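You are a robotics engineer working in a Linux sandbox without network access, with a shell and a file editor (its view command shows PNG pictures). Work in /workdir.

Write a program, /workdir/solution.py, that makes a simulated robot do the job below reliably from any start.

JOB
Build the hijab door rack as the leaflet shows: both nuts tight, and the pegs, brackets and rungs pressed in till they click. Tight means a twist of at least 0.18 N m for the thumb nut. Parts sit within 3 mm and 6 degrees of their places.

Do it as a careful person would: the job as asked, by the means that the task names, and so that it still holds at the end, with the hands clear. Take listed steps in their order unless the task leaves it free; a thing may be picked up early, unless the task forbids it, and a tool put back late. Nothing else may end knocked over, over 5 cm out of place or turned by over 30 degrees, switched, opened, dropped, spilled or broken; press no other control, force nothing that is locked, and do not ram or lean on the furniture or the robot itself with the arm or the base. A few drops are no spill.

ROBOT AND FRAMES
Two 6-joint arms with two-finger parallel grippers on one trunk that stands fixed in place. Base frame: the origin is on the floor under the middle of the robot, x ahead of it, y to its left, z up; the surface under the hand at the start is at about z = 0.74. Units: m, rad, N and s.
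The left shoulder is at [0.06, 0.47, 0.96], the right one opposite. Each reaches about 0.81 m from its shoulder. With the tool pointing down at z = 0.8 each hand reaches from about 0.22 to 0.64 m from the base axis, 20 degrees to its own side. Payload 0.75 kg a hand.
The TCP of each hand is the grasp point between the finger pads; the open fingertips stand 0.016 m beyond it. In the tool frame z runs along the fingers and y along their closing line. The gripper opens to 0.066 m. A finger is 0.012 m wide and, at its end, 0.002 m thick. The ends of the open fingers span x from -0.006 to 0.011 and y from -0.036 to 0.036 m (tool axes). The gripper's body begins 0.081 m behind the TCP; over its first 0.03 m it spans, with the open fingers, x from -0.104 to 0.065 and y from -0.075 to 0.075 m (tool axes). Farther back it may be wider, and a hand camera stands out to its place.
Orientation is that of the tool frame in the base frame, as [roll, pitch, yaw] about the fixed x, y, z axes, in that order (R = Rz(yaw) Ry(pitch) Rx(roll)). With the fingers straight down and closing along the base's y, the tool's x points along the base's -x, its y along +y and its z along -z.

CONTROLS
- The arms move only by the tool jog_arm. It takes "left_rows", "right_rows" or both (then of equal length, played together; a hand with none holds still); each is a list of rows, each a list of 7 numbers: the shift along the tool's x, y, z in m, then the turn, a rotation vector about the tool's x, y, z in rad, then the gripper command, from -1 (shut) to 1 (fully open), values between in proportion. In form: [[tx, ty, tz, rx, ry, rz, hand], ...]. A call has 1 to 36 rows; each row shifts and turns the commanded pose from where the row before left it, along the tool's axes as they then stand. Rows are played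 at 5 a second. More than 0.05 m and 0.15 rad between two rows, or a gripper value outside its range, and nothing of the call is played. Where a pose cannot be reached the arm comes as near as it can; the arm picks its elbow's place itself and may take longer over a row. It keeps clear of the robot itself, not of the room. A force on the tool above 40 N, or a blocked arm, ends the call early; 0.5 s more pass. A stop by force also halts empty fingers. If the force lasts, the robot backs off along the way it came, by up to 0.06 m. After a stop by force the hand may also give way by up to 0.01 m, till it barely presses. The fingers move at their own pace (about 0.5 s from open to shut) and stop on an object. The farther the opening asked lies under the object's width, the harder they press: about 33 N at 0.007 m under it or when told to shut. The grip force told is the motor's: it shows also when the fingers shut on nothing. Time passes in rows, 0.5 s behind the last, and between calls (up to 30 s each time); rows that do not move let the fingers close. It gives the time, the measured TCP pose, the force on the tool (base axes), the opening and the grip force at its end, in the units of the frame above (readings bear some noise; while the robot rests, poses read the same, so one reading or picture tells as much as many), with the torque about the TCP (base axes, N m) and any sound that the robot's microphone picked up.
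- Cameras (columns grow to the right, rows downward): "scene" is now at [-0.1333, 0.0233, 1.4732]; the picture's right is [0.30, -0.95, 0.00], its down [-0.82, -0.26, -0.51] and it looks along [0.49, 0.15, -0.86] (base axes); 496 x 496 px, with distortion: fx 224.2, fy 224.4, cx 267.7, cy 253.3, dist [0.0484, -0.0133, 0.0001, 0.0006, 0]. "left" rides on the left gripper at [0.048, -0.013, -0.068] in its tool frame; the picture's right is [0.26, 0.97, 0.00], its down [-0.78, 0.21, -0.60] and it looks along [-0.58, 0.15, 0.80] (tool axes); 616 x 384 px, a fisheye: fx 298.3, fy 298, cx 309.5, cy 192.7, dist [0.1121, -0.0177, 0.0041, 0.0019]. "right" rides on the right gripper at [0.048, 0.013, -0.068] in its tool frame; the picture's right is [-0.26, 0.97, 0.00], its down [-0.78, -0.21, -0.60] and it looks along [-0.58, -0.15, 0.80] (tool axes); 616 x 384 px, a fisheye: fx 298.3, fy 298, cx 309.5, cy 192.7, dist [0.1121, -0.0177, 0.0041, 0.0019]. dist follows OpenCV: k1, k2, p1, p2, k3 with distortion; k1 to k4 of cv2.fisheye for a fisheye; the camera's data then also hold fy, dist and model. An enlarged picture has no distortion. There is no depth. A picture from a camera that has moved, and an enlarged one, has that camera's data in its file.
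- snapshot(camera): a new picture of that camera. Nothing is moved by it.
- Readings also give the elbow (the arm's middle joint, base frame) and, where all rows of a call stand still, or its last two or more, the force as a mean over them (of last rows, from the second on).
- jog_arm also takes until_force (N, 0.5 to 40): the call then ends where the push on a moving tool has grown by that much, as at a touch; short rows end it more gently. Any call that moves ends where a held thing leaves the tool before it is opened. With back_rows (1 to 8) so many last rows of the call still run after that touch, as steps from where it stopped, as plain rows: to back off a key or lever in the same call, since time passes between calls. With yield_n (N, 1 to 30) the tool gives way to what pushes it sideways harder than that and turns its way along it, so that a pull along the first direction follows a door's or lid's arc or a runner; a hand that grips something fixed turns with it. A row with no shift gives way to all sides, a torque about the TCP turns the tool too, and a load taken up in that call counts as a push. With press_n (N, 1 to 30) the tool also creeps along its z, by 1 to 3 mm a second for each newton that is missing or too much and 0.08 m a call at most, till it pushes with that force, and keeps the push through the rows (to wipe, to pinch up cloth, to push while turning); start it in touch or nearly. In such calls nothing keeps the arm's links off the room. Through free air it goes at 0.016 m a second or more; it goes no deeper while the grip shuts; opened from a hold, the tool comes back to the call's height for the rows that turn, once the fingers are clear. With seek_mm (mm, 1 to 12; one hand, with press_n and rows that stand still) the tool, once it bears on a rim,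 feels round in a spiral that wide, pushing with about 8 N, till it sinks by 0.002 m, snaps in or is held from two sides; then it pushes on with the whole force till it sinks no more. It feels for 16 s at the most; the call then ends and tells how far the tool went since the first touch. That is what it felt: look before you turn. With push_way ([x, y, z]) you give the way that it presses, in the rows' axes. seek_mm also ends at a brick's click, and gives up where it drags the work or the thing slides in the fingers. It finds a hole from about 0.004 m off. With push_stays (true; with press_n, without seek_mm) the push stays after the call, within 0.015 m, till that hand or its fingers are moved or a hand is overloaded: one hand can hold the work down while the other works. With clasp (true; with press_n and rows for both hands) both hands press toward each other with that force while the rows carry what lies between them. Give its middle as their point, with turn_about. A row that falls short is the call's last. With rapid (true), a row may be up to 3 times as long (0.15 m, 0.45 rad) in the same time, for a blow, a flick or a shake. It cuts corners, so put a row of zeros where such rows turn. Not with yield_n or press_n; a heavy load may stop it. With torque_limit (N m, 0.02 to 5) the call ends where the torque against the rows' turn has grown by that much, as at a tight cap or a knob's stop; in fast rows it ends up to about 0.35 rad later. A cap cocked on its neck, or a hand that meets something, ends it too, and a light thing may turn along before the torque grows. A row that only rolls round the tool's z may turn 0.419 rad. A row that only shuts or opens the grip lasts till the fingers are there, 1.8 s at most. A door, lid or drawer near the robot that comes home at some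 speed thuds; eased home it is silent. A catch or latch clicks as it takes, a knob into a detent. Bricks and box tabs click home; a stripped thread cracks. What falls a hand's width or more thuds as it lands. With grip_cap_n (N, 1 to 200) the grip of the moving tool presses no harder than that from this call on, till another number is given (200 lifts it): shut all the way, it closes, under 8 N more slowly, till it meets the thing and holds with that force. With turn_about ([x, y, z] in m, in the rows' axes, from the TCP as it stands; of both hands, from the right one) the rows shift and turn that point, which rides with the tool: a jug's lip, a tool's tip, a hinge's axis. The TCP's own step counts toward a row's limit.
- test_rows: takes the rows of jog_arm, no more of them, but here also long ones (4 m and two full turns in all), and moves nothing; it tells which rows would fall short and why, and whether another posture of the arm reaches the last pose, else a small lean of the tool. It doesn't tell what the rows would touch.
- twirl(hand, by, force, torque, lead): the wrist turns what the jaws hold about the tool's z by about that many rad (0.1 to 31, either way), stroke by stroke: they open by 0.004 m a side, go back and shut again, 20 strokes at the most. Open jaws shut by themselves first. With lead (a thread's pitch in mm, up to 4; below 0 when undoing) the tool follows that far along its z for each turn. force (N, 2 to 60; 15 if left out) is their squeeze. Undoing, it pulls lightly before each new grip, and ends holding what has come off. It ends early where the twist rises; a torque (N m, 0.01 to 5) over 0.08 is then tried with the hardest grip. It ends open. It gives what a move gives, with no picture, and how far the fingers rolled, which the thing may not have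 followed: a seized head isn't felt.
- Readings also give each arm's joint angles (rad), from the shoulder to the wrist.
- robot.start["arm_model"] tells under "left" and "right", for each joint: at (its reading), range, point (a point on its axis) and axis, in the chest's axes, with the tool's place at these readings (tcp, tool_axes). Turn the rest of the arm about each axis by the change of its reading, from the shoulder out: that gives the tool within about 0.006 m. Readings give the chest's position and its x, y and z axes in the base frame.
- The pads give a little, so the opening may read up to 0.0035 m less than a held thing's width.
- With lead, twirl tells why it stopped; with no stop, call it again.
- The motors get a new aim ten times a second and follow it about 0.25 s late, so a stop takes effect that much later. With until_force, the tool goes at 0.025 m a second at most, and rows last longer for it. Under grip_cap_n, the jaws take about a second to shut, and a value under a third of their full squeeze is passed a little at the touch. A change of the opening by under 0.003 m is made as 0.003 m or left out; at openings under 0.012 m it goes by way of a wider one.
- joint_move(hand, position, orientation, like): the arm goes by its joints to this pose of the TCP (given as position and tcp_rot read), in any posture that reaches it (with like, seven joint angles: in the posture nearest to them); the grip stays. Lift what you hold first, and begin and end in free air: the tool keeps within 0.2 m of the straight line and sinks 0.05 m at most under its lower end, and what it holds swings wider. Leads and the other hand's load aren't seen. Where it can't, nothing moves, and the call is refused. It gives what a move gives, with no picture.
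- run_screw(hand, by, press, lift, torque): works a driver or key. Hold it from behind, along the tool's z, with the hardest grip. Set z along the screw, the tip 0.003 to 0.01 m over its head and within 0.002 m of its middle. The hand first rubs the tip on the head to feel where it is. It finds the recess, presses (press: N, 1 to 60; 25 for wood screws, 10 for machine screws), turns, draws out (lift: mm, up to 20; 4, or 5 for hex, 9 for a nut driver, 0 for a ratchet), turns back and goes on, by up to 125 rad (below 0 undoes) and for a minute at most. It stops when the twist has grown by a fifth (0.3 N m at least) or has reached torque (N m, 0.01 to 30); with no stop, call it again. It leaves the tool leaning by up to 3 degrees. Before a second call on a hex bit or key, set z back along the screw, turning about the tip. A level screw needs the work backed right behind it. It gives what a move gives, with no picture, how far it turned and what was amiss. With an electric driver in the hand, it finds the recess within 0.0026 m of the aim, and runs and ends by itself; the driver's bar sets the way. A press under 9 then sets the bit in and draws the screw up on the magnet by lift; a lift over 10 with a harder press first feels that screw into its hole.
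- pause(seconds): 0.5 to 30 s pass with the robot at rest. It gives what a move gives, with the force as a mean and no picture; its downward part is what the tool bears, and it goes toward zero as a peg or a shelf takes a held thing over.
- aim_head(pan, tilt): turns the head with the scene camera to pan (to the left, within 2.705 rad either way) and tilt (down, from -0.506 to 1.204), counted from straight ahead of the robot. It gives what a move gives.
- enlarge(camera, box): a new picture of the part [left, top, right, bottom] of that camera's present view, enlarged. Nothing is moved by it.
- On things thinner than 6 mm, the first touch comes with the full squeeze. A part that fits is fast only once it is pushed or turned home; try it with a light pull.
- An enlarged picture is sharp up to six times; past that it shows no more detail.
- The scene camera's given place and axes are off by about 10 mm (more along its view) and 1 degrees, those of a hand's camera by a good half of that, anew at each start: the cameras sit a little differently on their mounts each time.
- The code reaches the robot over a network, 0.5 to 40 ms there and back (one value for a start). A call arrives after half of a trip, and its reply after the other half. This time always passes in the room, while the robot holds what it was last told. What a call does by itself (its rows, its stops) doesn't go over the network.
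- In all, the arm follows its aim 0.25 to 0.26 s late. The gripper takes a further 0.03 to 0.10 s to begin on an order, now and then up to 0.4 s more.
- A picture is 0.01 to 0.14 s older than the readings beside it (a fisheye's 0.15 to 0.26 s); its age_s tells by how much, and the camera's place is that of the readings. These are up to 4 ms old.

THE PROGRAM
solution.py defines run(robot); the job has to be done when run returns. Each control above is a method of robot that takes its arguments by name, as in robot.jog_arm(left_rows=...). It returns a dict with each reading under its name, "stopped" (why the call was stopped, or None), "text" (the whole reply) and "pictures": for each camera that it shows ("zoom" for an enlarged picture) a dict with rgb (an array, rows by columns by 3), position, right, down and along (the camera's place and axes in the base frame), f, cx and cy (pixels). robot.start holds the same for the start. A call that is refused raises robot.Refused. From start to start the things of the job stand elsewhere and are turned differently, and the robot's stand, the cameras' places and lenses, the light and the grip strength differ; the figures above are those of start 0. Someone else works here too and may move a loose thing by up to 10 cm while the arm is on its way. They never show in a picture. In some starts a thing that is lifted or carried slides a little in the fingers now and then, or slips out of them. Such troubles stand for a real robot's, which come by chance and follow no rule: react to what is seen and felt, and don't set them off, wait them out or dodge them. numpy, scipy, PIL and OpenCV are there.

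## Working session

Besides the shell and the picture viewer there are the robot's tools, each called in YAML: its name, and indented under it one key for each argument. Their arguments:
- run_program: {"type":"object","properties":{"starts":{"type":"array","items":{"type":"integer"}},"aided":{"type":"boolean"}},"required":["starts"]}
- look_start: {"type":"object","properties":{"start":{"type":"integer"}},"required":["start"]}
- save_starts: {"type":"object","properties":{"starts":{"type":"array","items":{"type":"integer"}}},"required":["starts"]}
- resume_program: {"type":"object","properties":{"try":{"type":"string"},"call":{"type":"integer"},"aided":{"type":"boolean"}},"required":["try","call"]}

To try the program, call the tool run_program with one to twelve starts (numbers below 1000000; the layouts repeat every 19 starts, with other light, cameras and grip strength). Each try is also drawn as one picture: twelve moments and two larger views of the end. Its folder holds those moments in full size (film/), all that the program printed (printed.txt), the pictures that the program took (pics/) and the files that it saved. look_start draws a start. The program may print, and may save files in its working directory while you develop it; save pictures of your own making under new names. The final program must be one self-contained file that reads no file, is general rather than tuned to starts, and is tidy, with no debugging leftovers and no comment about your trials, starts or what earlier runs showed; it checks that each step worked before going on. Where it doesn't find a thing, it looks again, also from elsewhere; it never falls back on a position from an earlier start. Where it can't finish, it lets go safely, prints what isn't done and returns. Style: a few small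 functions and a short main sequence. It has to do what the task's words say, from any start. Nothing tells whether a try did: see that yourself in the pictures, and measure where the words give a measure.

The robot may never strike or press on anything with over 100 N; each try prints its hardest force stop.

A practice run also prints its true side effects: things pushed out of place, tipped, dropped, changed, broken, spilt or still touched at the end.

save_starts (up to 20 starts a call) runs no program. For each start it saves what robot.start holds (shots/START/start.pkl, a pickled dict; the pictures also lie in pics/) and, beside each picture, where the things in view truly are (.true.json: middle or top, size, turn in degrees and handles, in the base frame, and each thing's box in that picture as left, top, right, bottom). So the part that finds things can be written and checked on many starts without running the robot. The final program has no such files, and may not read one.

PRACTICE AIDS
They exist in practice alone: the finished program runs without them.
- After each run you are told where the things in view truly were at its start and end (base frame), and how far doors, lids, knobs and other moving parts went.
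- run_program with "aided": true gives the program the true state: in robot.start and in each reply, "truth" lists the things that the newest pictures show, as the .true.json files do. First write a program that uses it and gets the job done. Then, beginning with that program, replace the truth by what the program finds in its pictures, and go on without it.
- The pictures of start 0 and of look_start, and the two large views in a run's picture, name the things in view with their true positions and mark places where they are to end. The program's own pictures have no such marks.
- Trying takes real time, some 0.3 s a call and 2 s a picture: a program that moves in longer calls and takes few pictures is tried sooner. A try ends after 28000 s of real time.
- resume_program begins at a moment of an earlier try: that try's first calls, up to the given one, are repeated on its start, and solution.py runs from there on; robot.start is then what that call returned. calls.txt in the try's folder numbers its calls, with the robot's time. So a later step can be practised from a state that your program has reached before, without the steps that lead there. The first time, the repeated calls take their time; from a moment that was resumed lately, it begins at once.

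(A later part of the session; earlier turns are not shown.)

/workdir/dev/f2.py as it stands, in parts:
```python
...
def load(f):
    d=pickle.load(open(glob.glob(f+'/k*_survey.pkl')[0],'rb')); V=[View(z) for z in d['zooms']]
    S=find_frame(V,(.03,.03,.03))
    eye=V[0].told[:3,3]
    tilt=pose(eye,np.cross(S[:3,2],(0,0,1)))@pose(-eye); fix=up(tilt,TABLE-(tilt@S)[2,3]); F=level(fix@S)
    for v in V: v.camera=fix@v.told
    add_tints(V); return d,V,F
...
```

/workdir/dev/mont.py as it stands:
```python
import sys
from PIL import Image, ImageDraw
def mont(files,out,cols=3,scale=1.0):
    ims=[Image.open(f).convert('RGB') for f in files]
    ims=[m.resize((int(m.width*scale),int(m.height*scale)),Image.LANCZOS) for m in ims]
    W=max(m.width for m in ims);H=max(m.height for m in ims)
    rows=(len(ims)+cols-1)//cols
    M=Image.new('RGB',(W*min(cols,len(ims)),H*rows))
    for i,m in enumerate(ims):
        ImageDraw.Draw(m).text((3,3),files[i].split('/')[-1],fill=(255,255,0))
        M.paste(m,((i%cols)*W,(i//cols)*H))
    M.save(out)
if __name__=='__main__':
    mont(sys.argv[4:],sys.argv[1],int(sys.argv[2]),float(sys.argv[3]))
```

```bash
cd /workdir && awk -F'[][]' '$2>=1215 && $2<=1452' runs/042_start59/notes.txt | grep -v -E "locate|part |frame found" | cut -c1-170 | head -120; ls runs/042_start59/v12[5-7]* runs/042_start59/v13[0-9]*
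```

```text
[1220] sighted 0.86 [-0.07  0.27  0.   -0.   -0.01 -0.06]
[1220] FETCH rung right 7.71 [ 0.47 -0.07  0.76] [0.31 0.25 0.79] 25.00
[1228]   land 2.34 [-1.15 -0.04 -0.34]
[1230] gripped 10.50 12.00 [-0.07 -0.55  1.57  0.13 -0.17 -0.29]
[1234] held rung 0.63 [-0.33 -0.33 -0.68 -0.07 -0.58 -0.48]
[1237]   land -0.04 [0.92 1.   8.04]
[1240]   land 0.61 [1.28 0.62 7.39]
[1244]   land 2.17 [0.19 0.37 2.83]
[1246]   feel 10.17 [-2.11  0.63  0.04]
[1247] TRY rung 0 1.25
[1249] held rung 0.59 [ 0.6  -0.39  2.54 -0.32 -6.12 -4.06]
[1249]   in? [ 0.01  8.3  10.78]
[1253] held rung 0.65 [ 0.21 -0.13  1.32  0.06 -1.19  0.64]
[1255]   land 3.46 [-1.03  2.35  7.54]
[1259]   land 3.60 [-0.03 -0.26  1.4 ]
[1261]   feel 11.64 [-1.88 -1.32  4.87]
[1262]   feel 4.87 [-2.74 -3.93  0.6 ]
[1263] TRY rung 1 1.02
[1265] held rung 0.67 [-0.24  0.07 -1.44  0.08  2.32  1.04]
[1265]   in? [-2.32 -5.45 -2.25]
[1271] lies rung 0.38 [ 0.01 -2.94 -0.57  0.48 -2.38 -3.66]
[1271] TROUBLE the rung is not on its seat install/press_home/inspect
[1294] EXAMINED rung 0.68 [316.36 247.09 782.91] [-0.12  0.12  0.99]
[1300] sighted 0.85 [-1.98  1.17  0.    0.   -0.02 -0.3 ]
[1300] FETCH rung left 1.13 [0.32 0.25 0.78] [0.31 0.25 0.79] 0.00
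[1307]   land 3.93 [ 0.62 -0.37  1.07]
[1309] gripped 10.50 12.00 [ 0.21 -0.23 -0.11  0.31 -0.42 -0.24]
[1313] held rung 0.82 [ 0.14  0.06  3.96 -0.08  1.78 -0.06]
[1318]   land 0.94 [ 0.95 -0.45  1.06]
[1323]   land 1.33 [-0.16 -0.16  0.67]
[1325]   feel 11.02 [-0.47 -0.24  9.15]
[1326]   feel 9.15 [-0.63  0.26  7.03]
[1327]   feel 7.03 [-0.68 -0.06  5.31]
[1328]   feel 5.31 [-0.53  0.01  5.08]
[1330]   feel 4.96 [-0.47  0.18  5.06]
[1332]   feel 4.88 [-0.42  0.37  4.88]
[1333] TRY rung 0 4.98
[1335] held rung 0.77 [-0.04  0.07  0.21 -0.03 -0.71 -0.51]
[1335]   in? [-0.    0.23  4.28]
[1340] lies rung 0.90 [-0.01  0.84  4.07  0.11 -2.37  0.05]
[1345]   land 1.59 [ 0.14 -1.09  0.41]
[1347]   press 8 [0.6, -1.1, 8.4] [ 0.14 -1.09 -0.1 ] 797.93
[1348]   press 13 [0.1, 0.1, 7.7] [ 0.36 -1.18 -0.05] 797.98
[1349]   press 18 [1.0, -0.8, 14.4] [ 0.32 -1.1   0.22] 797.76
[1350]   press 23 [0.3, -1.0, 20.4] [ 0.18 -1.1   0.11] 797.65
[1351]   press 28 [0.3, 0.0, 24.2] [ 0.18 -1.1   0.1 ] 797.55
[1352]   press 33 [-0.6, 0.4, 26.8] [ 0.09 -1.3   0.3 ] 797.25
[1353]   press 38 [0.3, 0.0, 31.6] [ 0.06 -1.34  0.08] 797.16
[1354]   press 43 [-1.0, 1.2, 38.3] [ 0.03 -1.31  0.22] 796.94
[1359] lies rung 0.89 [-0.02  0.68  3.79  0.1  -2.45  0.11]
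[1364]   land 1.81 [ 0.09 -0.05  0.19]
[1366]   press 8 [-0.1, 0.0, 8.3] [-0.13  0.05 -0.1 ] 797.91
[1367]   press 13 [0.6, -0.8, 11.1] [-0.11  0.1   0.12] 797.80
[1368]   press 18 [-0.3, -0.8, 11.9] [-0.01  0.1   0.  ] 797.80
[1369]   press 23 [-0.5, 1.3, 18.8] [-0.   0.   0.2] 797.60
[1370]   press 28 [0.1, -0.1, 20.5] [0.1 0.  0. ] 797.60
[1371]   press 33 [-1.5, 1.1, 25.7] [0.22 0.11 0.1 ] 797.50
[1372]   press 38 [0.4, 0.4, 28.2] [ 0.26 -0.02  0.1 ] 797.40
[1373]   press 43 [-2.0, 0.9, 33.1] [ 0.26 -0.01  0.1 ] 797.30
[1378] lies rung 0.89 [-0.02  0.69  3.65  0.09 -2.46  0.1 ]
[1378] TROUBLE the rung does not click in install/press_home
[1398] sighted 0.90 [-6.    0.6   0.   -0.    0.01 -0.16]
[1398] FETCH rung left 0.60 [0.31 0.25 0.79] [0.31 0.25 0.79] 0.00
[1406]   land 1.34 [0.46 0.5  0.66]
[1408] gripped 10.50 12.00 [-0.45 -0.19  0.28  0.29 -0.2  -0.67]
[1412] held rung 0.84 [-0.12  0.1  -0.99  0.01 -1.25 -0.15]
[1417]   land 1.21 [0.41 0.29 0.79]
[1419]   feel 10.49 [-0.99 -1.53  7.63]
[1420]   feel 7.63 [-0.97 -1.66  5.42]
[1421]   feel 5.42 [-0.41 -0.89  3.68]
[1422]   feel 3.68 [-0.41 -0.66  2.87]
[1423]   feel 2.87 [-0.7  -0.23  1.96]
[1424]   feel 1.96 [-0.69 -0.14  1.86]
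[1426] TRY rung 0 -2.00
[1428] held rung 0.75 [ 0.03  0.07  0.1   0.01  0.58 -0.28]
[1428]   in? [-1.65 -0.41 -2.64]
[1433] lies rung 0.90 [ 0.    0.21 -1.91 -0.12 -0.5  -0.1 ]
[1437]   land 2.68 [ 0.98 -0.97  2.32]
[1441]   land 3.37 [-0.28  1.34  1.63]
[1443]   press 8 [-1.0, 0.8, 10.6] [-0.31  0.78  0.19] 791.44
[1444]   press 13 [-1.4, 0.8, 14.8] [-0.16  0.88 -0.01] 791.45
[1445]   press 18 [-1.2, 0.8, 17.7] [-0.16  0.78  0.1 ] 791.35
[1446]   press 23 [-1.8, 0.3, 20.2] [-0.16  0.73  0.08] 791.27
[1447]   >> jog_arm None ['heard: snap']
[1447]   press 28 [0.2, -0.1, 25.9] [-0.28  0.83  0.01] 791.27
[1452] lies rung 0.90 [ 0.    0.61 -1.91 -0.15 -0.35 -0.07]
[1452] DONE 17 rung 1749.00
runs/042_start59/v1253_frame.jpg
runs/042_start59/v1253_held.jpg
runs/042_start59/v1265_frame.jpg
runs/042_start59/v1265_held.jpg
runs/042_start59/v1271_frame.jpg
runs/042_start59/v1271_lies.jpg
runs/042_start59/v1303_loose.jpg
runs/042_start59/v1313_frame.jpg
runs/042_start59/v1313_held.jpg
runs/042_start59/v1335_frame.jpg
runs/042_start59/v1335_held.jpg
runs/042_start59/v1340_frame.jpg
runs/042_start59/v1340_lies.jpg
runs/042_start59/v1359_frame.jpg
runs/042_start59/v1359_lies.jpg
runs/042_start59/v1378_frame.jpg
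runs/042_start59/v1378_lies.jpg
```

```bash
cd /workdir && python3 dev/mont.py /tmp/m.png 3 0.62 runs/042_start59/v1234_held.jpg runs/042_start59/v1249_held.jpg runs/042_start59/v1265_held.jpg runs/042_start59/v1271_lies.jpg runs/042_start59/v1340_lies.jpg runs/042_start59/v1433_lies.jpg
```

```text
(no output)
```

View /tmp/m.png

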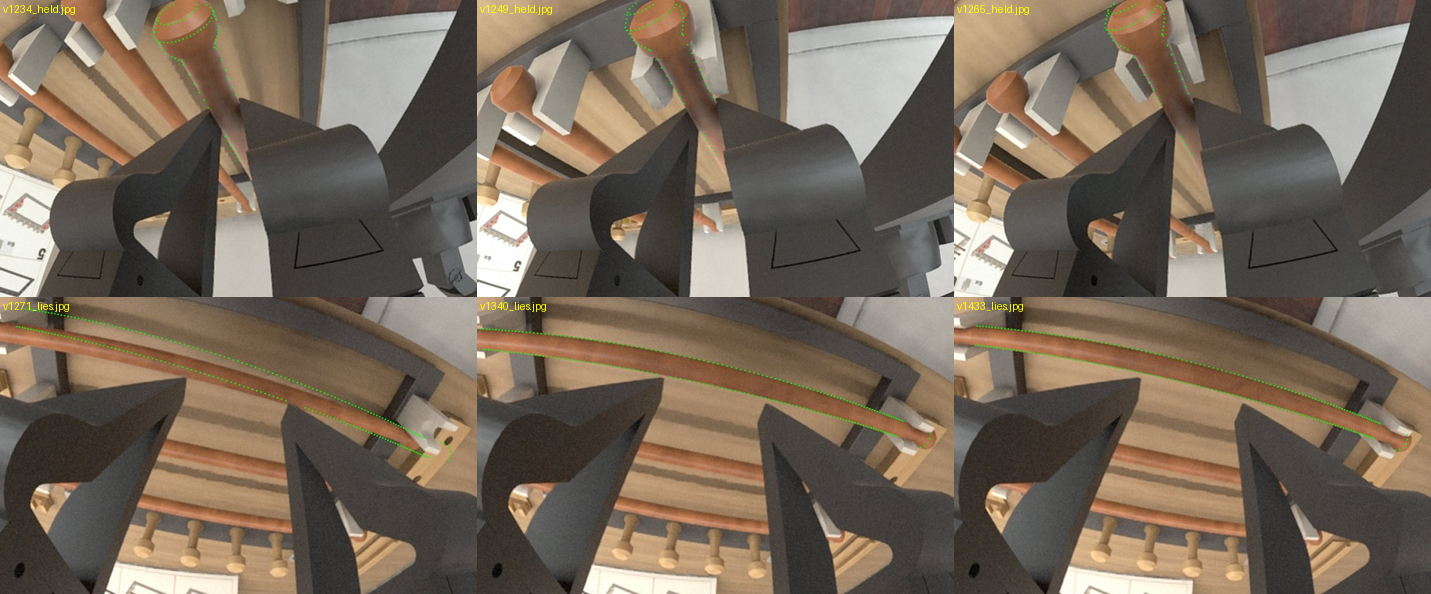

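```bash
cd /workdir && for d in runs/042_start* runs/039* runs/038* ; do [ -f $d/notes.txt ] || continue; echo "== $d"; awk '/FETCH rung/{printf "\n   %s %s %s lean %s :", $1,$4,$5,$NF; on=1} on&&/  land/&&!l{ } on&&/in\?/{s=$0; sub(/.*in\? /,"",s); printf " in%s", s} on&&/lies rung/&&!seen{s=$0; sub(/.*lies rung /,"",s); printf " lies %s", s; seen=1} /FETCH rung/{seen=0}' $d/notes.txt | tr -s ' ' | cut -c1-150; echo; done 2>/dev/null | grep -v '^$' | head -90
```

```text
== runs/042_start59
 [1103] left 1.58 lean 5.00 : in[-2.32 -0.02 -2.07] lies 0.74 [-0.01 0.4 -2.16 -0.13 0.35 0.22]
 [1171] left 3.86 lean 15.00 : in[-1.1 1.58 -3.3 ] lies 0.84 [-0. 1.05 -1.92 -0.25 -0.07 0.01]
 [1220] right 7.71 lean 25.00 : in[ 0.01 8.3 10.78] in[-2.32 -5.45 -2.25] lies 0.38 [ 0.01 -2.94 -0.57 0.48 -2.38 -3.66]
 [1300] left 1.13 lean 0.00 : in[-0. 0.23 4.28] lies 0.90 [-0.01 0.84 4.07 0.11 -2.37 0.05]
 [1398] left 0.60 lean 0.00 : in[-1.65 -0.41 -2.64] lies 0.90 [ 0. 0.21 -1.91 -0.12 -0.5 -0.1 ]
== runs/042_start60
 [1184] left 3.92 lean 15.00 : in[-0.11 0.96 -2.17] lies 0.71 [-0. 1.15 -2.59 -0.06 0.1 -0.02]
 [1241] left 7.98 lean 30.00 : in[-0.41 2.55 -0.54] lies 0.80 [-0. 1.44 -2.16 -0.07 -0.2 0.03]
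 [1300] right 5.63 lean 30.00 : in[-1.77 -2.92 -5.7 ] lies 0.82 [-0.01 -1.33 -2.72 -0. 0.7 -0.4 ]
== runs/042_start61
 [1156] left 6.41 lean 25.00 : in[-0.89 0.33 0.02] lies 0.83 [ 0. 0.81 -2.52 -0.33 -0.23 -0. ]
 [1214] right 8.52 lean 25.00 : in[ 0.55 -1.33 4.66] lies 0.93 [-0. -0.43 -1.49 0.14 -0. 0.03]
 [1269] right 6.62 lean 20.00 : in[-0.6 -0.3 3.92] lies 0.95 [-0. 0.06 -1.26 0.06 0.13 -0.12]
== runs/042_start62
 [1119] left 2.47 lean 15.00 : in[-0.77 0.85 -3.01] lies 0.80 [-0. 0.9 -2.77 -0.4 -0.23 0.04]
 [1173] left 5.86 lean 20.00 : in[-0.86 2.34 -2.51] lies 0.87 [ 0. 0.97 -1.64 -0.33 -0.25 -0.04]
 [1221] right 6.63 lean 15.00 : in[ 0.57 0.77 -2.92] lies 0.88 [-0. -0.76 -2.02 0.27 0.61 -0.16]
== runs/042_start63
 [1187] left 2.01 lean 10.00 : in[-1.61 0.21 -0.21] lies 0.84 [-0. 0.83 -2.71 0.19 -0.01 0.06]
 [1255] left 5.30 lean 20.00 : in[-0.81 1.21 0.4 ] lies 0.93 [ 0. 0.74 -1.61 0.13 -0.2 -0.07]
 [1310] right 6.03 lean 30.00 : in[-0.27 -0.67 -0.09] lies 0.92 [ 0. -1.31 -1.49 0.48 0.25 0.26]
== runs/042_start65
 [1081] left 1.56 lean 10.00 : in[-0.58 1.12 -3.27] lies 0.87 [-0. 1.01 -2.21 -0.02 0. 0.02]
 [1137] left 3.35 lean 15.00 : in[ 0.45 2.05 -2.68] lies 0.95 [ 0. 0.78 -1.13 -0.05 -0.01 0.24]
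 [1191] right 6.99 lean 20.00 : in[0.18 0.42 1.53] lies 0.96 [ 0. -0.41 -0.97 0.03 0.15 -0.02]
== runs/042_start70
 [1089] left 2.51 lean 15.00 : in[-0.69 0.69 -3.51] lies 0.79 [-0. 0.92 -2.72 -0.39 -0.1 -0.1 ]
 [1140] left 5.56 lean 20.00 : in[ 0.01 1.81 -1.35] lies 0.90 [ 0. 1.05 -1.29 -0.36 -0.12 0.02]
 [1194] right 6.30 lean 30.00 : in[-0.63 0.34 2.23] lies 0.93 [ 0. -0.88 -1.17 0.3 0.18 0.08]
== runs/042_start72
 [1286] left 4.88 lean 20.00 : in[-0.09 1.03 1.64] lies 0.75 [-0. 0.92 -2.95 -0.12 -0.06 0.02]
 [1348] right 4.69 lean 25.00 : in[-0.72 -2.04 -2.44] lies 0.86 [ 0. -0.55 -2.66 0.06 0.2 0. ]
 [1408] right 3.17 lean 20.00 : in[-1.62 -1.66 -5.49] lies 0.92 [-0. -0.77 -2.16 0.07 0.38 -0.2 ]
== runs/042_start73
 [1241] left 2.04 lean 10.00 : in[-0.19 0.73 -2.17] lies 0.82 [-0.01 0.85 -1.56 -0.32 0.35 0.2 ]
 [1298] left 4.67 lean 20.00 : in[-1.25 0.92 2.32] lies 0.87 [-0. 0.91 -1.48 -0.35 0.02 0.1 ]
 [1364] right 6.15 lean 30.00 : in[-0.29 -0.4 0.04] lies 0.89 [-0. -0.79 -1.91 0.32 0.52 -0.36]
== runs/042_start74
 [1099] left 2.48 lean 10.00 : in[-2.31 0.4 -1.52] lies 0.75 [-0. 0.63 -2.86 -0.2 -0. -0. ]
 [1162] left 4.72 lean 20.00 : in[-2.14 1.89 -0.7 ] lies 0.89 [ 0. 0.83 -1.5 -0.2 -0.06 -0.06]
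 [1224] right 5.47 lean 30.00 : in[-2.02 -0.95 -1.49] lies 0.91 [-0. -0.49 -1.91 0.1 0.42 -0.26]
== runs/042_start75
 [1205] left 2.47 lean 15.00 : in[-0.19 0.36 -3.11] lies 0.84 [ 0. 0.56 -2.55 0.12 -0.16 -0.07]
 [1260] left 6.58 lean 20.00 : in[-1.93 1.65 2.79] lies 0.92 [ 0. 0.76 -1.63 0.07 -0.15 -0.01]
 [1321] right 6.24 lean 30.00 : in[ 1.54 -0.82 -0.65] lies 0.93 [ 0. -0.67 -1.29 -0.09 0.29 -0.17]
== runs/039_start0
 [1133] left 3.04 lean 10.00 : in[ 0.49 0.64 -2.91] lies 0.81 [-0. 0.74 -2.28 -0.32 0.07 0.14]
 [1184] left 7.47 lean 25.00 : in[-0.25 1.58 -0.26] lies 0.89 [-0. 0.43 -1.73 -0.2 -0.1 -0.02]
 [1235] right 5.45 lean 30.00 : in[ 0.16 -1.89 -3.13] lies 0.90 [-0. -0.91 -2.17 0.23 0.63 -0.22]
== runs/038_start39
== runs/038_start40
== runs/038_start41
== runs/038_start42
== runs/038_start43
== runs/038_start44
== runs/038_start45
== runs/038_start51
== runs/038_start53
== runs/038_start54
== runs/038_start55
== runs/038_start56
```

```bash
cd /workdir && python3 - <<'E'
import re,glob,numpy as np,collections
D=collections.defaultdict(list)
for f in glob.glob('runs/04[2]*/notes.txt')+glob.glob('runs/039*/notes.txt'):
    k=None
    for l in open(f):
        m=re.search(r'TRY (\w+)',l)
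        if m:k=m.group(1)
        m=re.search(r'in\? \[(.*)\]',l)
        if m:
            v=np.array(m.group(1).split(),float); D[k].append((np.hypot(v[0],v[1]),v[2],f[5:16],l.split()[0]))
for k,v in D.items():
    v.sort(reverse=True); print(k,len(v),[(round(a,1),b,c[-2:],d) for a,b,c,d in v[:6]])
E
grep -n "TRY bracket" runs/042_start72/notes.txt | head -20
```

```text
plate 24 [(np.float64(1.1), np.float64(4.05), '74', '[139]'), (np.float64(1.1), np.float64(4.1), '60', '[146]'), (np.float64(0.9), np.float64(4.1), '61', '[109]'), (np.float64(0.9), np.float64(1.19), '0/', '[105]'), (np.float64(0.8), np.float64(3.5), '61', '[148]'), (np.float64(0.8), np.float64(5.04), '59', '[161]')]
nut 24 [(np.float64(0.9), np.float64(6.3), '60', '[325]'), (np.float64(0.8), np.float64(6.22), '63', '[350]'), (np.float64(0.8), np.float64(6.29), '75', '[338]'), (np.float64(0.8), np.float64(6.29), '65', '[336]'), (np.float64(0.7), np.float64(6.26), '62', '[345]'), (np.float64(0.7), np.float64(6.25), '70', '[330]')]
peg 60 [(np.float64(0.3), np.float64(6.82), '62', '[535]'), (np.float64(0.3), np.float64(6.7), '63', '[741]'), (np.float64(0.3), np.float64(6.52), '73', '[816]'), (np.float64(0.3), np.float64(5.97), '60', '[560]'), (np.float64(0.3), np.float64(6.55), '0/', '[554]'), (np.float64(0.3), np.float64(5.94), '59', '[731]')]
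bracket 75 [(np.float64(2.6), np.float64(2.43), '75', '[894]'), (np.float64(2.2), np.float64(2.37), '59', '[848]'), (np.float64(2.1), np.float64(4.8), '62', '[859]'), (np.float64(2.1), np.float64(1.92), '74', '[782]'), (np.float64(2.0), np.float64(2.19), '61', '[738]'), (np.float64(1.7), np.float64(2.37), '0/', '[903]')]
rung 39 [(np.float64(8.3), np.float64(10.78), '59', '[1249]'), (np.float64(5.9), np.float64(-2.25), '59', '[1265]'), (np.float64(3.4), np.float64(-5.7), '60', '[1323]'), (np.float64(2.9), np.float64(-0.7), '74', '[1197]'), (np.float64(2.6), np.float64(-0.54), '60', '[1275]'), (np.float64(2.5), np.float64(2.79), '75', '[1294]')]
384:[804] TRY bracket 0 1.37
422:[881] TRY bracket 0 1.57
459:[958] TRY bracket 0 7.31
467:[974] TRY bracket 1 9.33
476:[996] TRY bracket 2 11.41
486:[1022] TRY bracket 3 6.49
498:[1040] TRY bracket 4 7.81
506:[1056] TRY bracket 5 7.75
514:[1072] TRY bracket 6 8.16
523:[1093] TRY bracket 7 5.67
535:[1110] TRY bracket 8 2.81
565:[1165] TRY bracket 0 1.81
594:[1212] TRY bracket 0 4.63
621:[1261] TRY bracket 0 2.03
```

```bash
cd /workdir && sed -n 440,540p runs/042_start72/notes.txt | grep -v -E "locate" | cut -c1-150; python3 dev/mont.py /tmp/m.png 3 0.62 $(ls runs/042_start72/v09[4-9]*_held.jpg runs/042_start72/v1[01]*_held.jpg | sed -n '1p;3p;4p;6p;9p;11p')
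```

```text
[911]   land 2.14 [ 0.08 -0.62 -0.14]
[913] gripped 25.20 26.00 [-0.62  0.78  1.29 -0.2  -0.26 -0.11]
[917] held bracket 0.86 [ 0.04 -0.   -0.28 -0.31  0.01 -0.31]
[922]   land 1.35 [-1.15 -0.69  0.65]
[924] put down [ 1.7  -0.64  0.26 -0.02 -0.34  0.36]
[926] FETCH bracket left 0.57 [0.29 0.08 0.74] [0.27 0.33 0.75] 5.00
[935]   land 1.78 [ 1.18 -1.    0.22]
[940]   land 2.40 [ 0.37 -1.24 -0.4 ]
[942] gripped 14.80 16.00 [ 0.89  0.48 -0.21 -0.7   0.6  -0.25]
[946] held bracket 0.80 [ 0.47 -0.06  0.26  0.07  0.22 -0.22]
[951]   land 2.99 [ 0.58 -0.54 -0.99]
[953]   feel 6.86 [ 0.45 -0.91  7.1 ]
[955]   feel 7.32 [-0.25 -0.45  7.29]
[957]   feel 7.39 [-0.62 -1.29  7.33]
[958] TRY bracket 0 7.31
[962] held bracket 0.80 [-0.   -0.01  0.    0.07 -0.01 -0.19]
[967]   land 2.82 [ 0.61 -0.07 -0.82]
[969]   feel 7.41 [-0.51 -1.11  7.57]
[971]   feel 7.95 [-1.6  -1.55  8.19]
[973]   feel 8.45 [-0.49 -2.41  8.71]
[974] TRY bracket 1 9.33
[978] held bracket 0.81 [ 0.01  0.02 -0.   -0.04 -0.01 -0.22]
[984]   land 1.51 [-0.83  0.36 -2.51]
[989]   land 3.12 [ 0.46 -0.04 -1.12]
[991]   feel 7.16 [-0.9  -1.56  7.4 ]
[993]   feel 8.46 [-1.66 -3.51  9.58]
[995]   feel 10.26 [-0.69 -4.   10.38]
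[996] TRY bracket 2 11.41
[1000] held bracket 0.81 [-0.01 -0.01  0.    0.03 -0.03 -0.09]
[1005]   land 2.47 [ 2.45 -0.8  -0.47]
[1010]   land 2.23 [ 1.69 -2.14 -0.23]
[1015]   land 3.57 [ 0.23  0.25 -1.57]
[1017]   feel 5.87 [-0.09 -0.37  5.69]
[1019]   feel 6.24 [-0.06 -1.9   6.26]
[1021]   feel 6.29 [-0.64 -2.07  6.39]
[1022] TRY bracket 3 6.49
[1024] held bracket 0.74 [ 0.02 -0.06 -0.04  0.13 -0.03  0.12]
[1024]   in? [ 0.07 -0.17  7.24]
[1028] held bracket 0.81 [-0.02  0.05  0.09 -0.1   0.06 -0.16]
[1033]   land 3.34 [-0.41  0.24 -1.34]
[1035]   feel 7.14 [-0.31 -1.04  7.  ]
[1037]   feel 7.18 [-0.29 -1.11  7.31]
[1039]   feel 7.41 [-1.33 -0.68  7.71]
[1040] TRY bracket 4 7.81
[1044] held bracket 0.80 [-0.01  0.01 -0.04  0.01 -0.05 -0.03]
[1049]   land 2.70 [-0.17 -0.79 -0.7 ]
[1051]   feel 6.93 [-0.19  0.15  6.93]
[1053]   feel 7.14 [-0.8   0.18  7.26]
[1055]   feel 7.57 [-0.18 -0.84  7.67]
[1056] TRY bracket 5 7.75
[1060] held bracket 0.81 [ 0.02 -0.01 -0.02  0.04  0.02 -0.  ]
[1065]   land 2.39 [-0.39 -0.26 -0.39]
[1067]   feel 7.38 [-0.17 -1.28  7.63]
[1069]   feel 7.84 [-0.35 -1.42  7.84]
[1071]   feel 7.94 [-1.18 -0.42  8.02]
[1072] TRY bracket 6 8.16
[1076] held bracket 0.81 [-0.    0.01  0.01 -0.02 -0.    0.01]
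[1081]   land 2.13 [-0.89 -0.63 -0.13]
[1086]   land 2.22 [ 0.32 -0.22 -0.22]
[1088]   feel 7.28 [ 0.33 -0.52  7.01]
[1090]   feel 7.02 [ 0.52 -0.62  7.  ]
[1092]   feel 6.11 [ 0.36 -0.72  5.67]
[1093] TRY bracket 7 5.67
[1095] held bracket 0.73 [ 0.01 -0.05 -0.04  0.12 -0.01  0.06]
[1095]   in? [0.2  0.04 6.22]
[1099] held bracket 0.81 [ 0.    0.04  0.   -0.09  0.02 -0.07]
[1104]   land 1.59 [ 0.71 -0.01  0.41]
[1106]   feel 6.57 [-0.25 -0.49  5.13]
[1107]   feel 5.13 [-0.23 -0.65  4.05]
[1108]   feel 4.05 [-0.23 -0.65  3.95]
[1110] TRY bracket 8 2.81
[1112] held bracket 0.71 [-0.01 -0.05 -0.04  0.08 -0.05  0.09]
[1112]   in? [ 0.27 -0.03  2.78]
```

View /tmp/m.png

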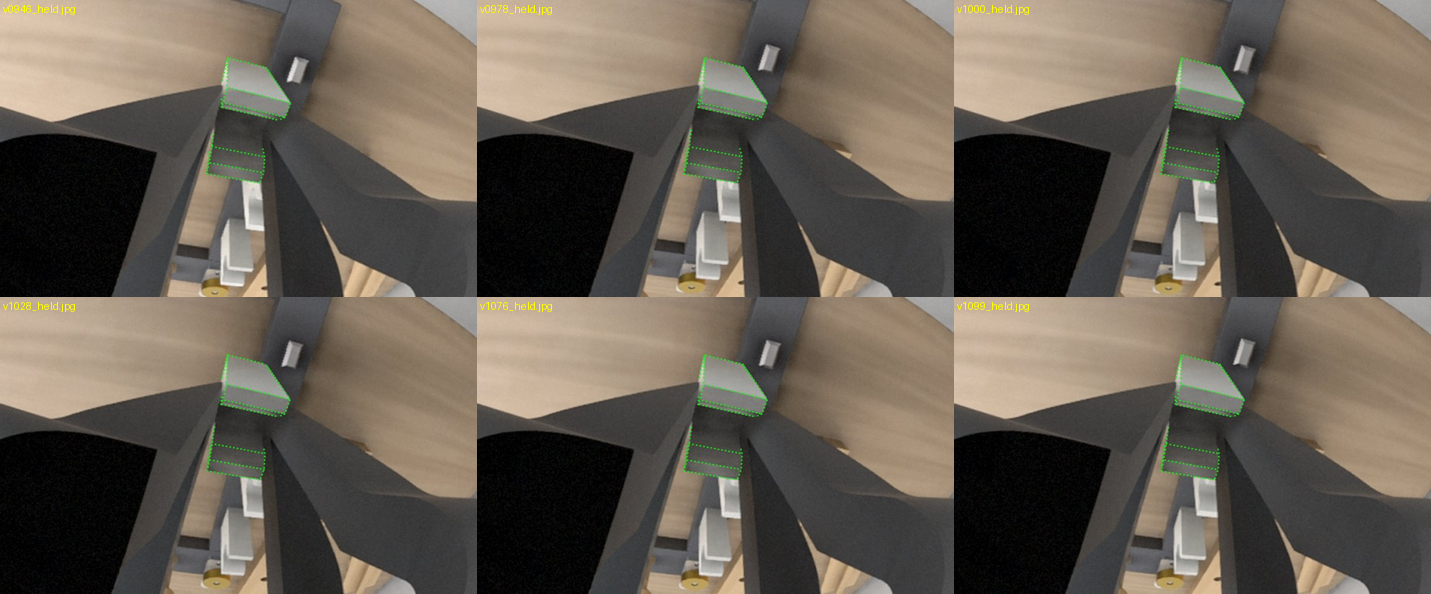

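```bash
cd /workdir && for s in 60 63 75; do echo == $s; n=$(grep -n "TRY bracket 1" runs/042_start$s/notes.txt | head -1 | cut -d: -f1); sed -n "$((n-32)),$((n+14))p" runs/042_start$s/notes.txt | grep -E "FETCH|land|feel|TRY|in\?|TROUBLE" | cut -c1-110; done; echo; awk -F'[][]' '$2>=825 && $2<=850' runs/042_start75/notes.txt | grep -v locate | cut -c1-140
```

```text
== 60
[1096]   in? [-0.79 -0.61  2.56]
[1105]   land 2.84 [0.03 0.59 2.16]
[1113] FETCH bracket right 1.18 [ 0.32 -0.16  0.74] [0.31 0.07 0.75] 5.00
[1120]   land 2.41 [-0.06 -0.79  2.59]
[1129]   land 1.92 [0.22 0.38 6.08]
[1131]   feel 9.14 [ 0.97 -0.3   9.12]
[1133]   feel 8.97 [ 2.19 -0.17  8.97]
[1135]   feel 8.93 [ 1.56 -0.88  8.91]
[1136] TRY bracket 0 8.40
[1143]   land 2.22 [0.47 0.93 5.78]
[1145]   land 3.37 [1.65 0.88 7.63]
[1149]   land 0.18 [1.14 1.45 4.82]
[1152]   land 2.41 [-0.84 -0.47  5.59]
[1154]   feel 8.03 [ 0.59 -1.02  7.83]
[1156] TRY bracket 1 2.32
[1158]   in? [-0.58 -0.06  2.35]
[1166]   land 3.42 [0.81 1.08 4.58]
[1170]   land 3.63 [ 0.23 -0.21  1.37]
== 63
[934]   land 1.02 [ 0.35 -0.94  0.98]
[944]   land 3.99 [-1.48 -0.81  1.01]
[948] FETCH bracket left 0.51 [0.33 0.12 0.74] [0.31 0.37 0.75] 5.00
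[957]   land 2.92 [ 0.28 -0.92 -0.92]
[968]   land 3.66 [ 0.95  0.32 -1.66]
[973]   land 3.21 [-1.01  0.64 -1.21]
[978]   land 2.66 [ 0.83  0.75 -0.66]
[980]   feel 7.88 [ 0.2  -1.36  7.93]
[982]   feel 8.41 [ 0.25 -1.67  8.41]
[984]   feel 8.69 [ 0.41 -2.16  8.71]
[985] TRY bracket 0 9.24
[994]   land 3.24 [-0.43  0.6  -1.24]
[996]   feel 6.19 [ 0.56 -0.65  5.88]
[998]   feel 5.91 [ 0.38 -1.32  5.91]
[1000]   feel 5.91 [ 0.08 -1.52  5.91]
[1001] TRY bracket 1 5.92
[1003]   in? [ 0.06 -0.36  6.57]
[1012]   land 3.05 [ 0.53 -0.06 -1.05]
[1014]   feel 6.38 [ 0.05 -0.33  6.18]
[1016]   feel 6.04 [-1.05 -1.19  6.04]
[1018]   feel 5.68 [-1.44 -1.53  5.58]
[1019] TRY bracket 2 5.57
== 75
[727]   land 3.43 [ 0.15 -0.74 -1.43]
[737]   land 1.75 [0.64 1.25 3.25]
[741] FETCH bracket left 0.74 [0.35 0.13 0.74] [0.43 0.38 0.75] 0.00
[749]   land 2.80 [ 0.68 -0.53  2.2 ]
[759]   land 2.12 [-0.21  0.47  2.88]
[761]   feel 8.41 [1.18 2.74 8.32]
[763]   feel 8.32 [1.17 2.8  8.31]
[765]   feel 8.33 [1.07 3.07 8.34]
[766] TRY bracket 0 8.34
[774]   land 3.12 [-0.89 -1.58  1.88]
[778]   land 2.98 [-1.16  0.09  2.02]
[782]   land 2.57 [-0.16  0.03  2.43]
[784]   feel 6.28 [-0.37 -0.77  2.  ]
[785] TRY bracket 1 1.38
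[787]   in? [-0.26  0.73  2.08]
[796]   land 2.91 [-0.72  0.39  2.09]

[826]   land 3.53 [-0.33  0.72 -4.53]
[828] put down [ 1.45 -1.6   4.7   1.43  0.87 -1.36]
[830] FETCH bracket left 0.69 [0.38 0.16 0.74] [0.36 0.38 0.75] 0.00
[837]   land 3.99 [ 0.02 -0.96  4.  ]
[839] gripped 25.00 26.00 [ 0.18  0.94 -0.5  -0.54 -0.01  0.38]
[843] held bracket 0.73 [ 0.14 -0.06 -0.08  0.17  0.2   0.26]
[846] TROUBLE the hand has met something install/insert/feel_in/land/steer
```

```bash
cd /workdir && python3 - <<'E'
import pickle,numpy as np
np.set_printoptions(linewidth=200, suppress=True, precision=3)
L=pickle.load(open('runs/042_start75/log.pkl','rb'))
for n,name,a,r in L:
    if 836<=n<=895 and name=='jog_arm' and 'left_rows' in a:
        print(n,len(a['left_rows']),np.array(r['left_position'])*1000,r['left_contact_force'],r['left_finger_gap'])
E
ls runs/042_start75/v08[3-9]*; awk -F'[][]' '$2>=846 && $2<=900' runs/042_start75/notes.txt | grep -v locate | cut -c1-140
```

```text
836 1 [378.5 150.9 788.3] [-0.3, -0.3, 1.7] 0.0387
837 1 [379.4 151.9 784. ] [-0.6, 1.4, 0.7] 0.0387
838 1 [380.2 151.4 780.8] [-0.5, -0.3, 2.0] 0.0387
839 2 [380.3 151.7 780.5] [-0.3, -0.5, 3.7] 0.025
840 4 [380.5 151.  805. ] [-0.7, -0.2, -3.1] 0.025
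841 16 [382.3 354.9 819.7] [3.8, -2.4, -2.4] 0.025
844 3 [354.4 369.8 813.4] [0.4, 0.1, 1.5] 0.0141
845 1 [353.7 369.8 812.8] [-2.8, 0.4, 12.2] 0.0042
846 1 [353.9 369.8 812.6] [-6.3, 0.0, 22.1] 0.0042
848 2 [354.8 370.7 807.5] [0.2, -0.5, 1.7] 0.0179
849 4 [348.3 373.7 851.4] [-0.8, -0.2, -2.7] 0.0182
867 15 [345.  381.5 842.9] [-3.4, 1.1, 1.4] 0.0659
870 9 [361.5 373.8 826.6] [-3.9, 1.3, 1.1] 0.0301
873 2 [359.8 373.8 801.5] [0.8, -1.2, 1.6] 0.0301
874 1 [360.  374.3 797.2] [0.9, 0.0, 1.9] 0.0301
875 1 [360.7 374.7 794.2] [0.0, -0.5, 1.3] 0.0301
876 1 [361.  374.7 791.9] [1.3, 0.0, 2.1] 0.0301
877 1 [360.  375.3 787.6] [-1.0, 0.1, 1.3] 0.0301
878 1 [359.9 375.3 787.4] [-0.7, 1.1, 1.8] 0.0301
879 2 [360.2 375.1 787.3] [1.5, -1.2, 4.1] 0.015
880 4 [361.8 374.2 813.4] [-1.0, 0.4, -2.8] 0.015
881 4 [376.5 350.4 812.3] [-3.5, 1.6, 1.4] 0.015
884 3 [359.3 376.1 807.3] [0.9, -0.1, 0.7] 0.015
885 1 [358.2 374.9 804. ] [-0.3, -0.6, 1.0] 0.015
886 1 [358.9 375.3 801.1] [1.0, 0.0, 2.0] 0.015
887 1 [359.1 375.3 797.6] [-0.5, -0.4, 2.2] 0.015
888 1 [359.2 375.4 794.6] [0.5, -0.5, 2.1] 0.015
889 1 [359.1 375.4 792.3] [-1.0, -0.4, 3.7] 0.015
890 2 [358.4 375.4 789.8] [0.1, -0.6, 2.5] 0.0147
891 2 [357.7 375.7 787.3] [-0.3, 0.2, 3.3] 0.0147
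892 1 [358.1 375.4 787.2] [-1.3, 1.1, 7.1] 0.0147
895 2 [357.5 376.2 785.5] [-1.9, -0.2, 1.1] 0.0298
runs/042_start75/v0834_loose.jpg
runs/042_start75/v0843_frame.jpg
runs/042_start75/v0843_held.jpg
runs/042_start75/v0869_examined.jpg
runs/042_start75/v0872_loose.jpg
runs/042_start75/v0883_frame.jpg
runs/042_start75/v0883_held.jpg
runs/042_start75/v0894_frame.jpg
runs/042_start75/v0894_held.jpg
runs/042_start75/v0899_frame.jpg
runs/042_start75/v0899_lies.jpg
[846] TROUBLE the hand has met something install/insert/feel_in/land/steer
[861] frame found 0.80 [398.84 229.66 739.87  -0.04  -0.01 -89.1 ]
[866] frame found 0.80 [398.84 229.66 739.87  -0.04  -0.01 -89.09]
[866]   part bracket 0.51 [367.1  379.59 770.95] 1.00 89.92
[866]   part bracket 0.33 [722.56 105.94 767.  ] -0.00 -2.19
[866]   part bracket 0.33 [717.89  73.22 753.  ] 0.00 91.40
[866]   part bracket 0.33 [700.68  97.01 767.  ] 0.00 177.29
[866]   part bracket 0.32 [737.88  97.1  753.  ] -0.00 176.03
[869] EXAMINED bracket 0.73 [366.27 379.08 771.89] [ 0. -0.  1.]
[869] FETCH bracket left 0.10 [0.37 0.38 0.75] [0.37 0.38 0.75] 0.00
[877]   land 0.63 [ 0.42 -0.6   1.37]
[879] gripped 15.00 16.00 [ 0.23  0.25 -0.32 -0.17 -0.1   0.38]
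[883] held bracket 0.80 [-0.15  0.08  0.06  0.14 -0.06 -0.67]
[888]   land 1.22 [-0.3  -0.14  0.78]
[890]   feel 6.92 [-0.   -0.57  4.43]
[891]   feel 4.43 [-0.37 -1.43  1.95]
[892] TRY bracket 0 1.84
[894] held bracket 0.72 [ 0.97 -0.34 -0.57  0.02  1.06  0.61]
[894]   in? [ 0.51 -2.59  2.43]
[899] lies bracket 0.74 [-0.03  0.12  1.54 -0.12  0.1  -0.08]
```

```bash
cd /workdir && awk -F'[][]' '$2>=335 && $2<=500' runs/042_start60/notes.txt | grep -v -E "locate|part |land" | cut -c1-190
```

```text
[339] holding [ 0.14  0.15 -2.33] [2.5, 4.0, 1.9]
[343] lies nut 0.90 [-0.96 -0.06  5.73  0.25  0.07 -0.21]
[353] stroke 5.73 26.00 [ 0.17 -0.54  4.74]
[358] lies nut 0.79 [-0.91 -0.13  5.73 -0.33  0.33 -3.56]
[361] stroke 5.73 26.90 [-0.43  1.05  1.49]
[366] lies nut 0.83 [-0.76 -0.02  5.14 -0.03  0.22  1.46]
[370] stroke 5.13 25.10 [-0.31  0.36  0.42]
[375] lies nut 0.78 [-0.87 -0.    4.14  0.12  0.23  6.33]
[381] stroke 4.14 26.10 [ 0.2  -0.49  0.81]
[386] lies nut 0.82 [-0.93 -0.14  3.17 -0.4   0.27 -2.74]
[391] stroke 3.16 26.90 [ 0.42 -1.12  3.86]
[396] lies nut 0.82 [-0.75 -0.01  2.55  0.07 -0.06  0.27]
[399] stroke 2.55 24.90 [ 1.01 -1.09  4.84]
[404] lies nut 0.76 [-0.94  0.12  1.6   0.39  0.42  5.33]
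[408] stroke 1.60 25.10 [-1.11  1.13  3.28]
[415] lies nut 0.75 [-0.81 -0.13  0.71  0.13  0.5  -8.19]
[420] stroke 0.70 26.80 [-0.2   0.97  0.32]
[457] TROUBLE the frame is not where it was install/screw_down/inspect/see_frame
[471] frame found 0.88 [403.76 221.3  739.93  -0.02   0.01 -98.69]
[482] holding [ 0.38  0.24 -2.14] [2.8, 5.2, 2.3]
[486] lies nut 0.85 [-0.81 -0.03 -0.2   0.64  0.47 -6.09]
[496] stroke -0.20 25.20 [ 0.28 -0.21  5.72]
[498] twists [0.   0.   0.44 0.38] [0.07]
```

```bash
cd /workdir && python3 - <<'E'
import pickle,numpy as np
np.set_printoptions(linewidth=200, suppress=True, precision=1)
L=pickle.load(open('runs/042_start60/log.pkl','rb'))
for n,name,a,r in L:
    if (416<=n<=457 or 492<=n<=502) and name=='jog_arm' and 'left_rows' in a:
        print(n,len(a['left_rows']),np.array(r['left_position'])*1000,np.array(r['right_position'])*1000,r['left_contact_force'],r['left_ft_torque'][2],r['left_finger_gap'],round(r['left_joint angles'][6]*57.3,1))
E
```

```text
416 2 [484.6  81.5 777.3] [295.4  56.7 777. ] [5.3, -4.6, -1.3] 0.1 0.042 142.3
417 1 [484.6  81.6 777.3] [295.4  56.7 777. ] [4.0, -3.6, -1.5] 0.04 0.042 142.3
418 1 [482.   83.5 777.4] [295.4  56.7 777. ] [-3.4, 3.0, -0.6] -0.01 0.042 142.3
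419 1 [481.9  82.  778.7] [295.4  56.7 777. ] [-3.6, 3.8, -0.7] 0.04 0.042 142.3
420 2 [482.8  81.4 779.5] [295.3  56.7 777. ] [-5.1, 4.4, 0.5] 0.0 0.0268 142.2
421 3 [482.7  81.3 779.4] [295.4  56.7 777. ] [-4.1, 2.2, -0.7] 0.09 0.0268 130.5
422 3 [482.6  81.3 779.4] [295.4  56.6 777. ] [-3.5, 2.0, 0.6] 0.14 0.0268 118.8
423 3 [482.6  81.3 779.3] [295.4  56.6 777. ] [1.2, 0.1, 0.7] 0.11 0.0268 106.3
424 3 [482.6  81.3 779.3] [295.4  56.6 777. ] [2.6, -3.4, 4.5] 0.08 0.0268 94.9
425 3 [482.5  81.4 779.2] [295.4  56.6 777. ] [-0.1, -1.3, 3.1] 0.11 0.0268 82.6
426 3 [482.3  81.5 779.2] [295.4  56.6 777. ] [-4.7, 3.5, 0.0] 0.07 0.0268 70.6
427 3 [482.2  81.6 779.3] [295.4  56.6 777.1] [-7.3, 5.0, 0.4] 0.09 0.0268 58.6
428 3 [482.2  81.7 779.3] [295.4  56.6 777.1] [-7.3, 6.2, 0.2] 0.1 0.0268 46.5
429 3 [482.3  81.6 779.3] [295.4  56.6 777. ] [-5.1, 4.4, -1.3] 0.08 0.0268 34.7
430 3 [482.3  81.8 779.3] [295.4  56.6 777.1] [-6.7, 5.9, 0.2] 0.1 0.0268 22.7
431 3 [482.5  81.6 779.2] [295.5  56.5 777. ] [1.4, -1.2, 2.2] 0.08 0.0268 10.7
432 3 [482.6  81.6 779.1] [295.5  56.5 777. ] [2.4, -1.6, 2.4] 0.11 0.0268 -1.0
433 3 [482.6  81.8 779.1] [295.4  56.6 777. ] [-3.6, 3.0, 0.7] 0.08 0.0268 -13.3
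434 3 [482.8  81.5 779. ] [295.5  56.5 777. ] [1.5, -2.9, 2.3] 0.13 0.0268 -25.2
435 3 [482.8  81.7 779. ] [295.4  56.6 777.1] [-4.2, 4.2, 0.0] 0.08 0.0268 -37.6
436 3 [483.   81.6 778.9] [295.5  56.5 777. ] [1.8, -1.9, 2.5] 0.08 0.0268 -49.3
437 3 [483.   81.7 778.9] [295.4  56.6 777.1] [-3.4, 3.7, 0.5] 0.13 0.0268 -61.4
438 3 [483.2  81.6 778.9] [295.5  56.5 777. ] [2.6, -1.6, 1.0] 0.14 0.0268 -73.3
439 3 [483.2  81.6 778.8] [295.4  56.6 777. ] [-2.2, 0.8, 0.4] 0.21 0.0268 -85.3
440 3 [483.3  81.5 778.8] [295.4  56.6 777. ] [-1.6, 0.2, -0.1] 0.26 0.0268 -89.1
441 3 [483.3  81.5 778.8] [295.4  56.6 777. ] [-0.5, 0.4, 0.0] 0.31 0.0269 -92.9
442 3 [483.3  81.6 778.8] [295.4  56.6 777. ] [-4.7, 3.4, 0.0] 0.31 0.0269 -97.0
443 3 [483.4  81.8 779. ] [295.4  56.6 777. ] [-0.9, 0.2, 0.3] 0.22 0.0267 -101.2
444 3 [483.9  81.9 779. ] [295.4  56.5 777. ] [2.2, -1.7, 0.6] 0.02 0.0262 -105.5
445 3 [484.9  81.9 779. ] [295.4  56.6 777. ] [4.7, -4.6, 1.9] 0.05 0.0256 -109.5
446 3 [485.5  82.2 778.9] [295.4  56.6 777.1] [4.3, -4.4, -0.3] 0.12 0.0252 -113.5
447 3 [485.   82.6 778.9] [295.   56.8 777.1] [-3.7, 2.5, 0.8] 0.38 0.0252 -124.8
448 3 [485.7  82.3 779. ] [294.8  56.9 777.1] [5.4, -5.0, 2.8] 0.28 0.0254 -128.9
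449 3 [485.8  82.9 779.5] [294.3  57.2 777.3] [0.2, -1.1, -0.5] 0.35 0.0255 -132.9
450 3 [489.   83.3 779.2] [293.   57.6 777.1] [5.9, -3.3, 0.2] 0.03 0.0186 -137.6
451 3 [485.6  83.1 779.3] [293.   57.3 776.8] [-0.6, -0.2, -0.4] 0.23 0.018 -141.2
452 3 [484.9  82.9 779.2] [292.9  57.1 776.4] [-4.4, 4.0, 0.1] 0.18 0.0178 -145.3
453 3 [483.9  82.6 779.5] [292.9  56.9 776. ] [-5.6, 4.5, -1.0] -0.09 0.015 -149.8
454 2 [484.   82.5 779.6] [292.7  56.8 775.9] [-1.0, 1.4, 0.0] -0.03 0.042 -149.8
455 15 [482.1  81.1 780. ] [301.1  53.3 776.1] [-4.8, 4.0, 1.7] -0.06 0.042 148.7
492 1 [478.4  39.9 784.8] [290.4  61.2 775.7] [1.7, -0.9, 1.0] 0.01 0.042 134.2
493 1 [478.1  40.2 781.5] [290.5  61.2 775.8] [1.5, -0.8, 1.9] 0.02 0.042 134.2
494 1 [477.5  40.7 779.1] [290.5  61.2 775.8] [-2.9, 3.6, 0.5] 0.01 0.042 134.2
495 1 [478.   40.5 777. ] [290.5  61.2 775.8] [6.9, -7.2, -1.8] -0.03 0.042 134.2
496 2 [478.1  40.5 777. ] [290.3  61.2 775.9] [8.0, -9.0, -0.6] 0.1 0.0252 134.2
497 3 [478.  41. 779.] [290.1  61.3 776.1] [-5.4, 3.1, 0.6] 0.51 0.0255 123.6
498 3 [477.7  40.  779.7] [290.   61.4 776.3] [-7.4, 6.3, -4.7] 0.45 0.026 119.3
499 2 [477.9  41.  780.3] [289.5  60.9 775.8] [-4.1, 3.3, -0.6] 0.07 0.042 118.8
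500 2 [478.9  40.4 816.1] [289.5  60.9 775.8] [0.4, -0.5, -2.1] 0.09 0.042 118.6
```

```bash
cd /workdir && cat > dev/tw2.py <<'E'
import pickle,numpy as np,sys,glob,re
for d in sorted(glob.glob(f'runs/{sys.argv[1]}_start*')):
    try: L=pickle.load(open(d+'/log.pkl','rb'))
    except Exception: continue
    R={n:r for n,name,a,r in L}
    for l in open(d+'/notes.txt'):
        m=re.match(r'\[(\d+)\] twists',l)
        if m:
            n=int(m.group(1)); k=n
            while R[k]['left_finger_gap']<0.035: k-=1
            ks=list(range(k+1,n+1))
            tq=[R[i]['left_ft_torque'][2] for i in ks]
            print(d[-2:],f"F{R[ks[1]]['left_grip_force']:.0f} g0 {R[ks[0]]['left_finger_gap']*1e3:.1f} idle {np.median(tq[1:max(2,len(tq)-6)]):.2f} |",' '.join(f"{R[i]['left_ft_torque'][2]:.2f}/{R[i]['left_finger_gap']*1e3:.1f}" for i in ks[-6:]))
E
python3 dev/tw2.py 042
```

```text
59 F31 g0 25.1 idle 0.07 | 0.08/25.1 0.15/25.1 0.23/25.1 0.30/25.1 0.37/25.1 0.40/25.1
59 F32 g0 25.1 idle 0.10 | 0.11/25.1 0.21/24.8 0.26/24.8 0.26/25.1 0.39/25.1 0.49/25.1
60 F33 g0 25.0 idle 0.10 | 0.13/25.0 0.19/25.0 0.24/25.0 0.31/25.0 0.32/25.0 0.43/25.0
60 F33 g0 25.2 idle 0.51 | 0.10/25.2 0.51/25.5 0.45/26.0
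61 F33 g0 25.2 idle 0.12 | 0.11/25.2 0.16/25.2 0.31/25.2 0.28/25.2 0.38/25.2 0.41/25.2
61 F33 g0 25.2 idle 0.09 | 0.11/25.2 0.08/25.2 0.15/25.2 0.16/25.2 0.36/25.2 0.41/25.2
62 F33 g0 25.2 idle 0.09 | 0.06/24.9 0.09/24.9 0.22/24.9 0.29/24.9 0.33/24.9 0.38/25.2
62 F33 g0 26.9 idle 0.10 | 0.20/26.6 0.13/26.6 0.00/25.8 0.00/25.2 0.48/25.2 0.43/25.5
63 F34 g0 25.1 idle 0.05 | 0.20/24.9 0.14/24.9 0.19/24.9 0.24/24.9 0.32/24.9 0.38/25.1
63 F33 g0 25.1 idle 0.10 | 0.19/24.9 0.13/24.9 0.23/24.9 0.27/24.9 0.35/24.9 0.37/25.1
65 F31 g0 26.2 idle 0.06 | 0.10/26.2 0.13/26.2 0.17/26.2 0.20/26.2 0.36/26.2 0.41/26.2
65 F31 g0 25.6 idle 0.08 | 0.08/25.0 0.09/25.0 0.11/25.0 0.14/25.0 0.39/25.0 0.42/25.0
70 F28 g0 26.9 idle 0.11 | 0.16/26.5 0.01/25.8 0.08/25.3 0.31/25.0 0.35/25.0 0.48/25.2
70 F29 g0 26.9 idle 0.10 | 0.21/26.9 0.20/26.5 0.12/26.2 0.30/25.0 0.35/25.0 0.44/25.0
72 F33 g0 26.8 idle 0.19 | 0.21/26.8 0.16/26.5 0.15/26.0 0.10/25.5 0.45/25.0 0.52/25.0
72 F32 g0 26.8 idle 0.21 | 0.20/26.5 0.10/26.0 0.00/25.5 0.19/25.0 0.54/25.0 0.54/25.0
73 F33 g0 26.3 idle 0.05 | 0.10/25.0 0.21/25.0 0.24/25.0 0.31/25.0 0.38/25.0 0.42/25.0
73 F33 g0 25.1 idle 0.11 | 0.21/25.0 0.33/25.0 0.17/25.0 0.21/25.0 0.28/25.1 0.44/25.1
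74 F33 g0 25.0 idle 0.10 | 0.05/25.0 0.12/25.0 0.19/25.0 0.29/25.0 0.38/25.0 0.45/25.0
74 F33 g0 25.0 idle 0.09 | 0.10/25.0 0.16/25.0 0.29/25.0 0.32/25.0 0.33/25.0 0.44/25.0
75 F33 g0 25.0 idle 0.09 | 0.18/25.0 0.21/25.0 0.30/25.0 0.37/25.0 0.31/25.0 0.50/25.0
75 F32 g0 26.9 idle 0.11 | 0.19/26.9 0.13/26.6 0.09/26.2 0.22/25.0 0.35/25.0 0.45/25.0
```

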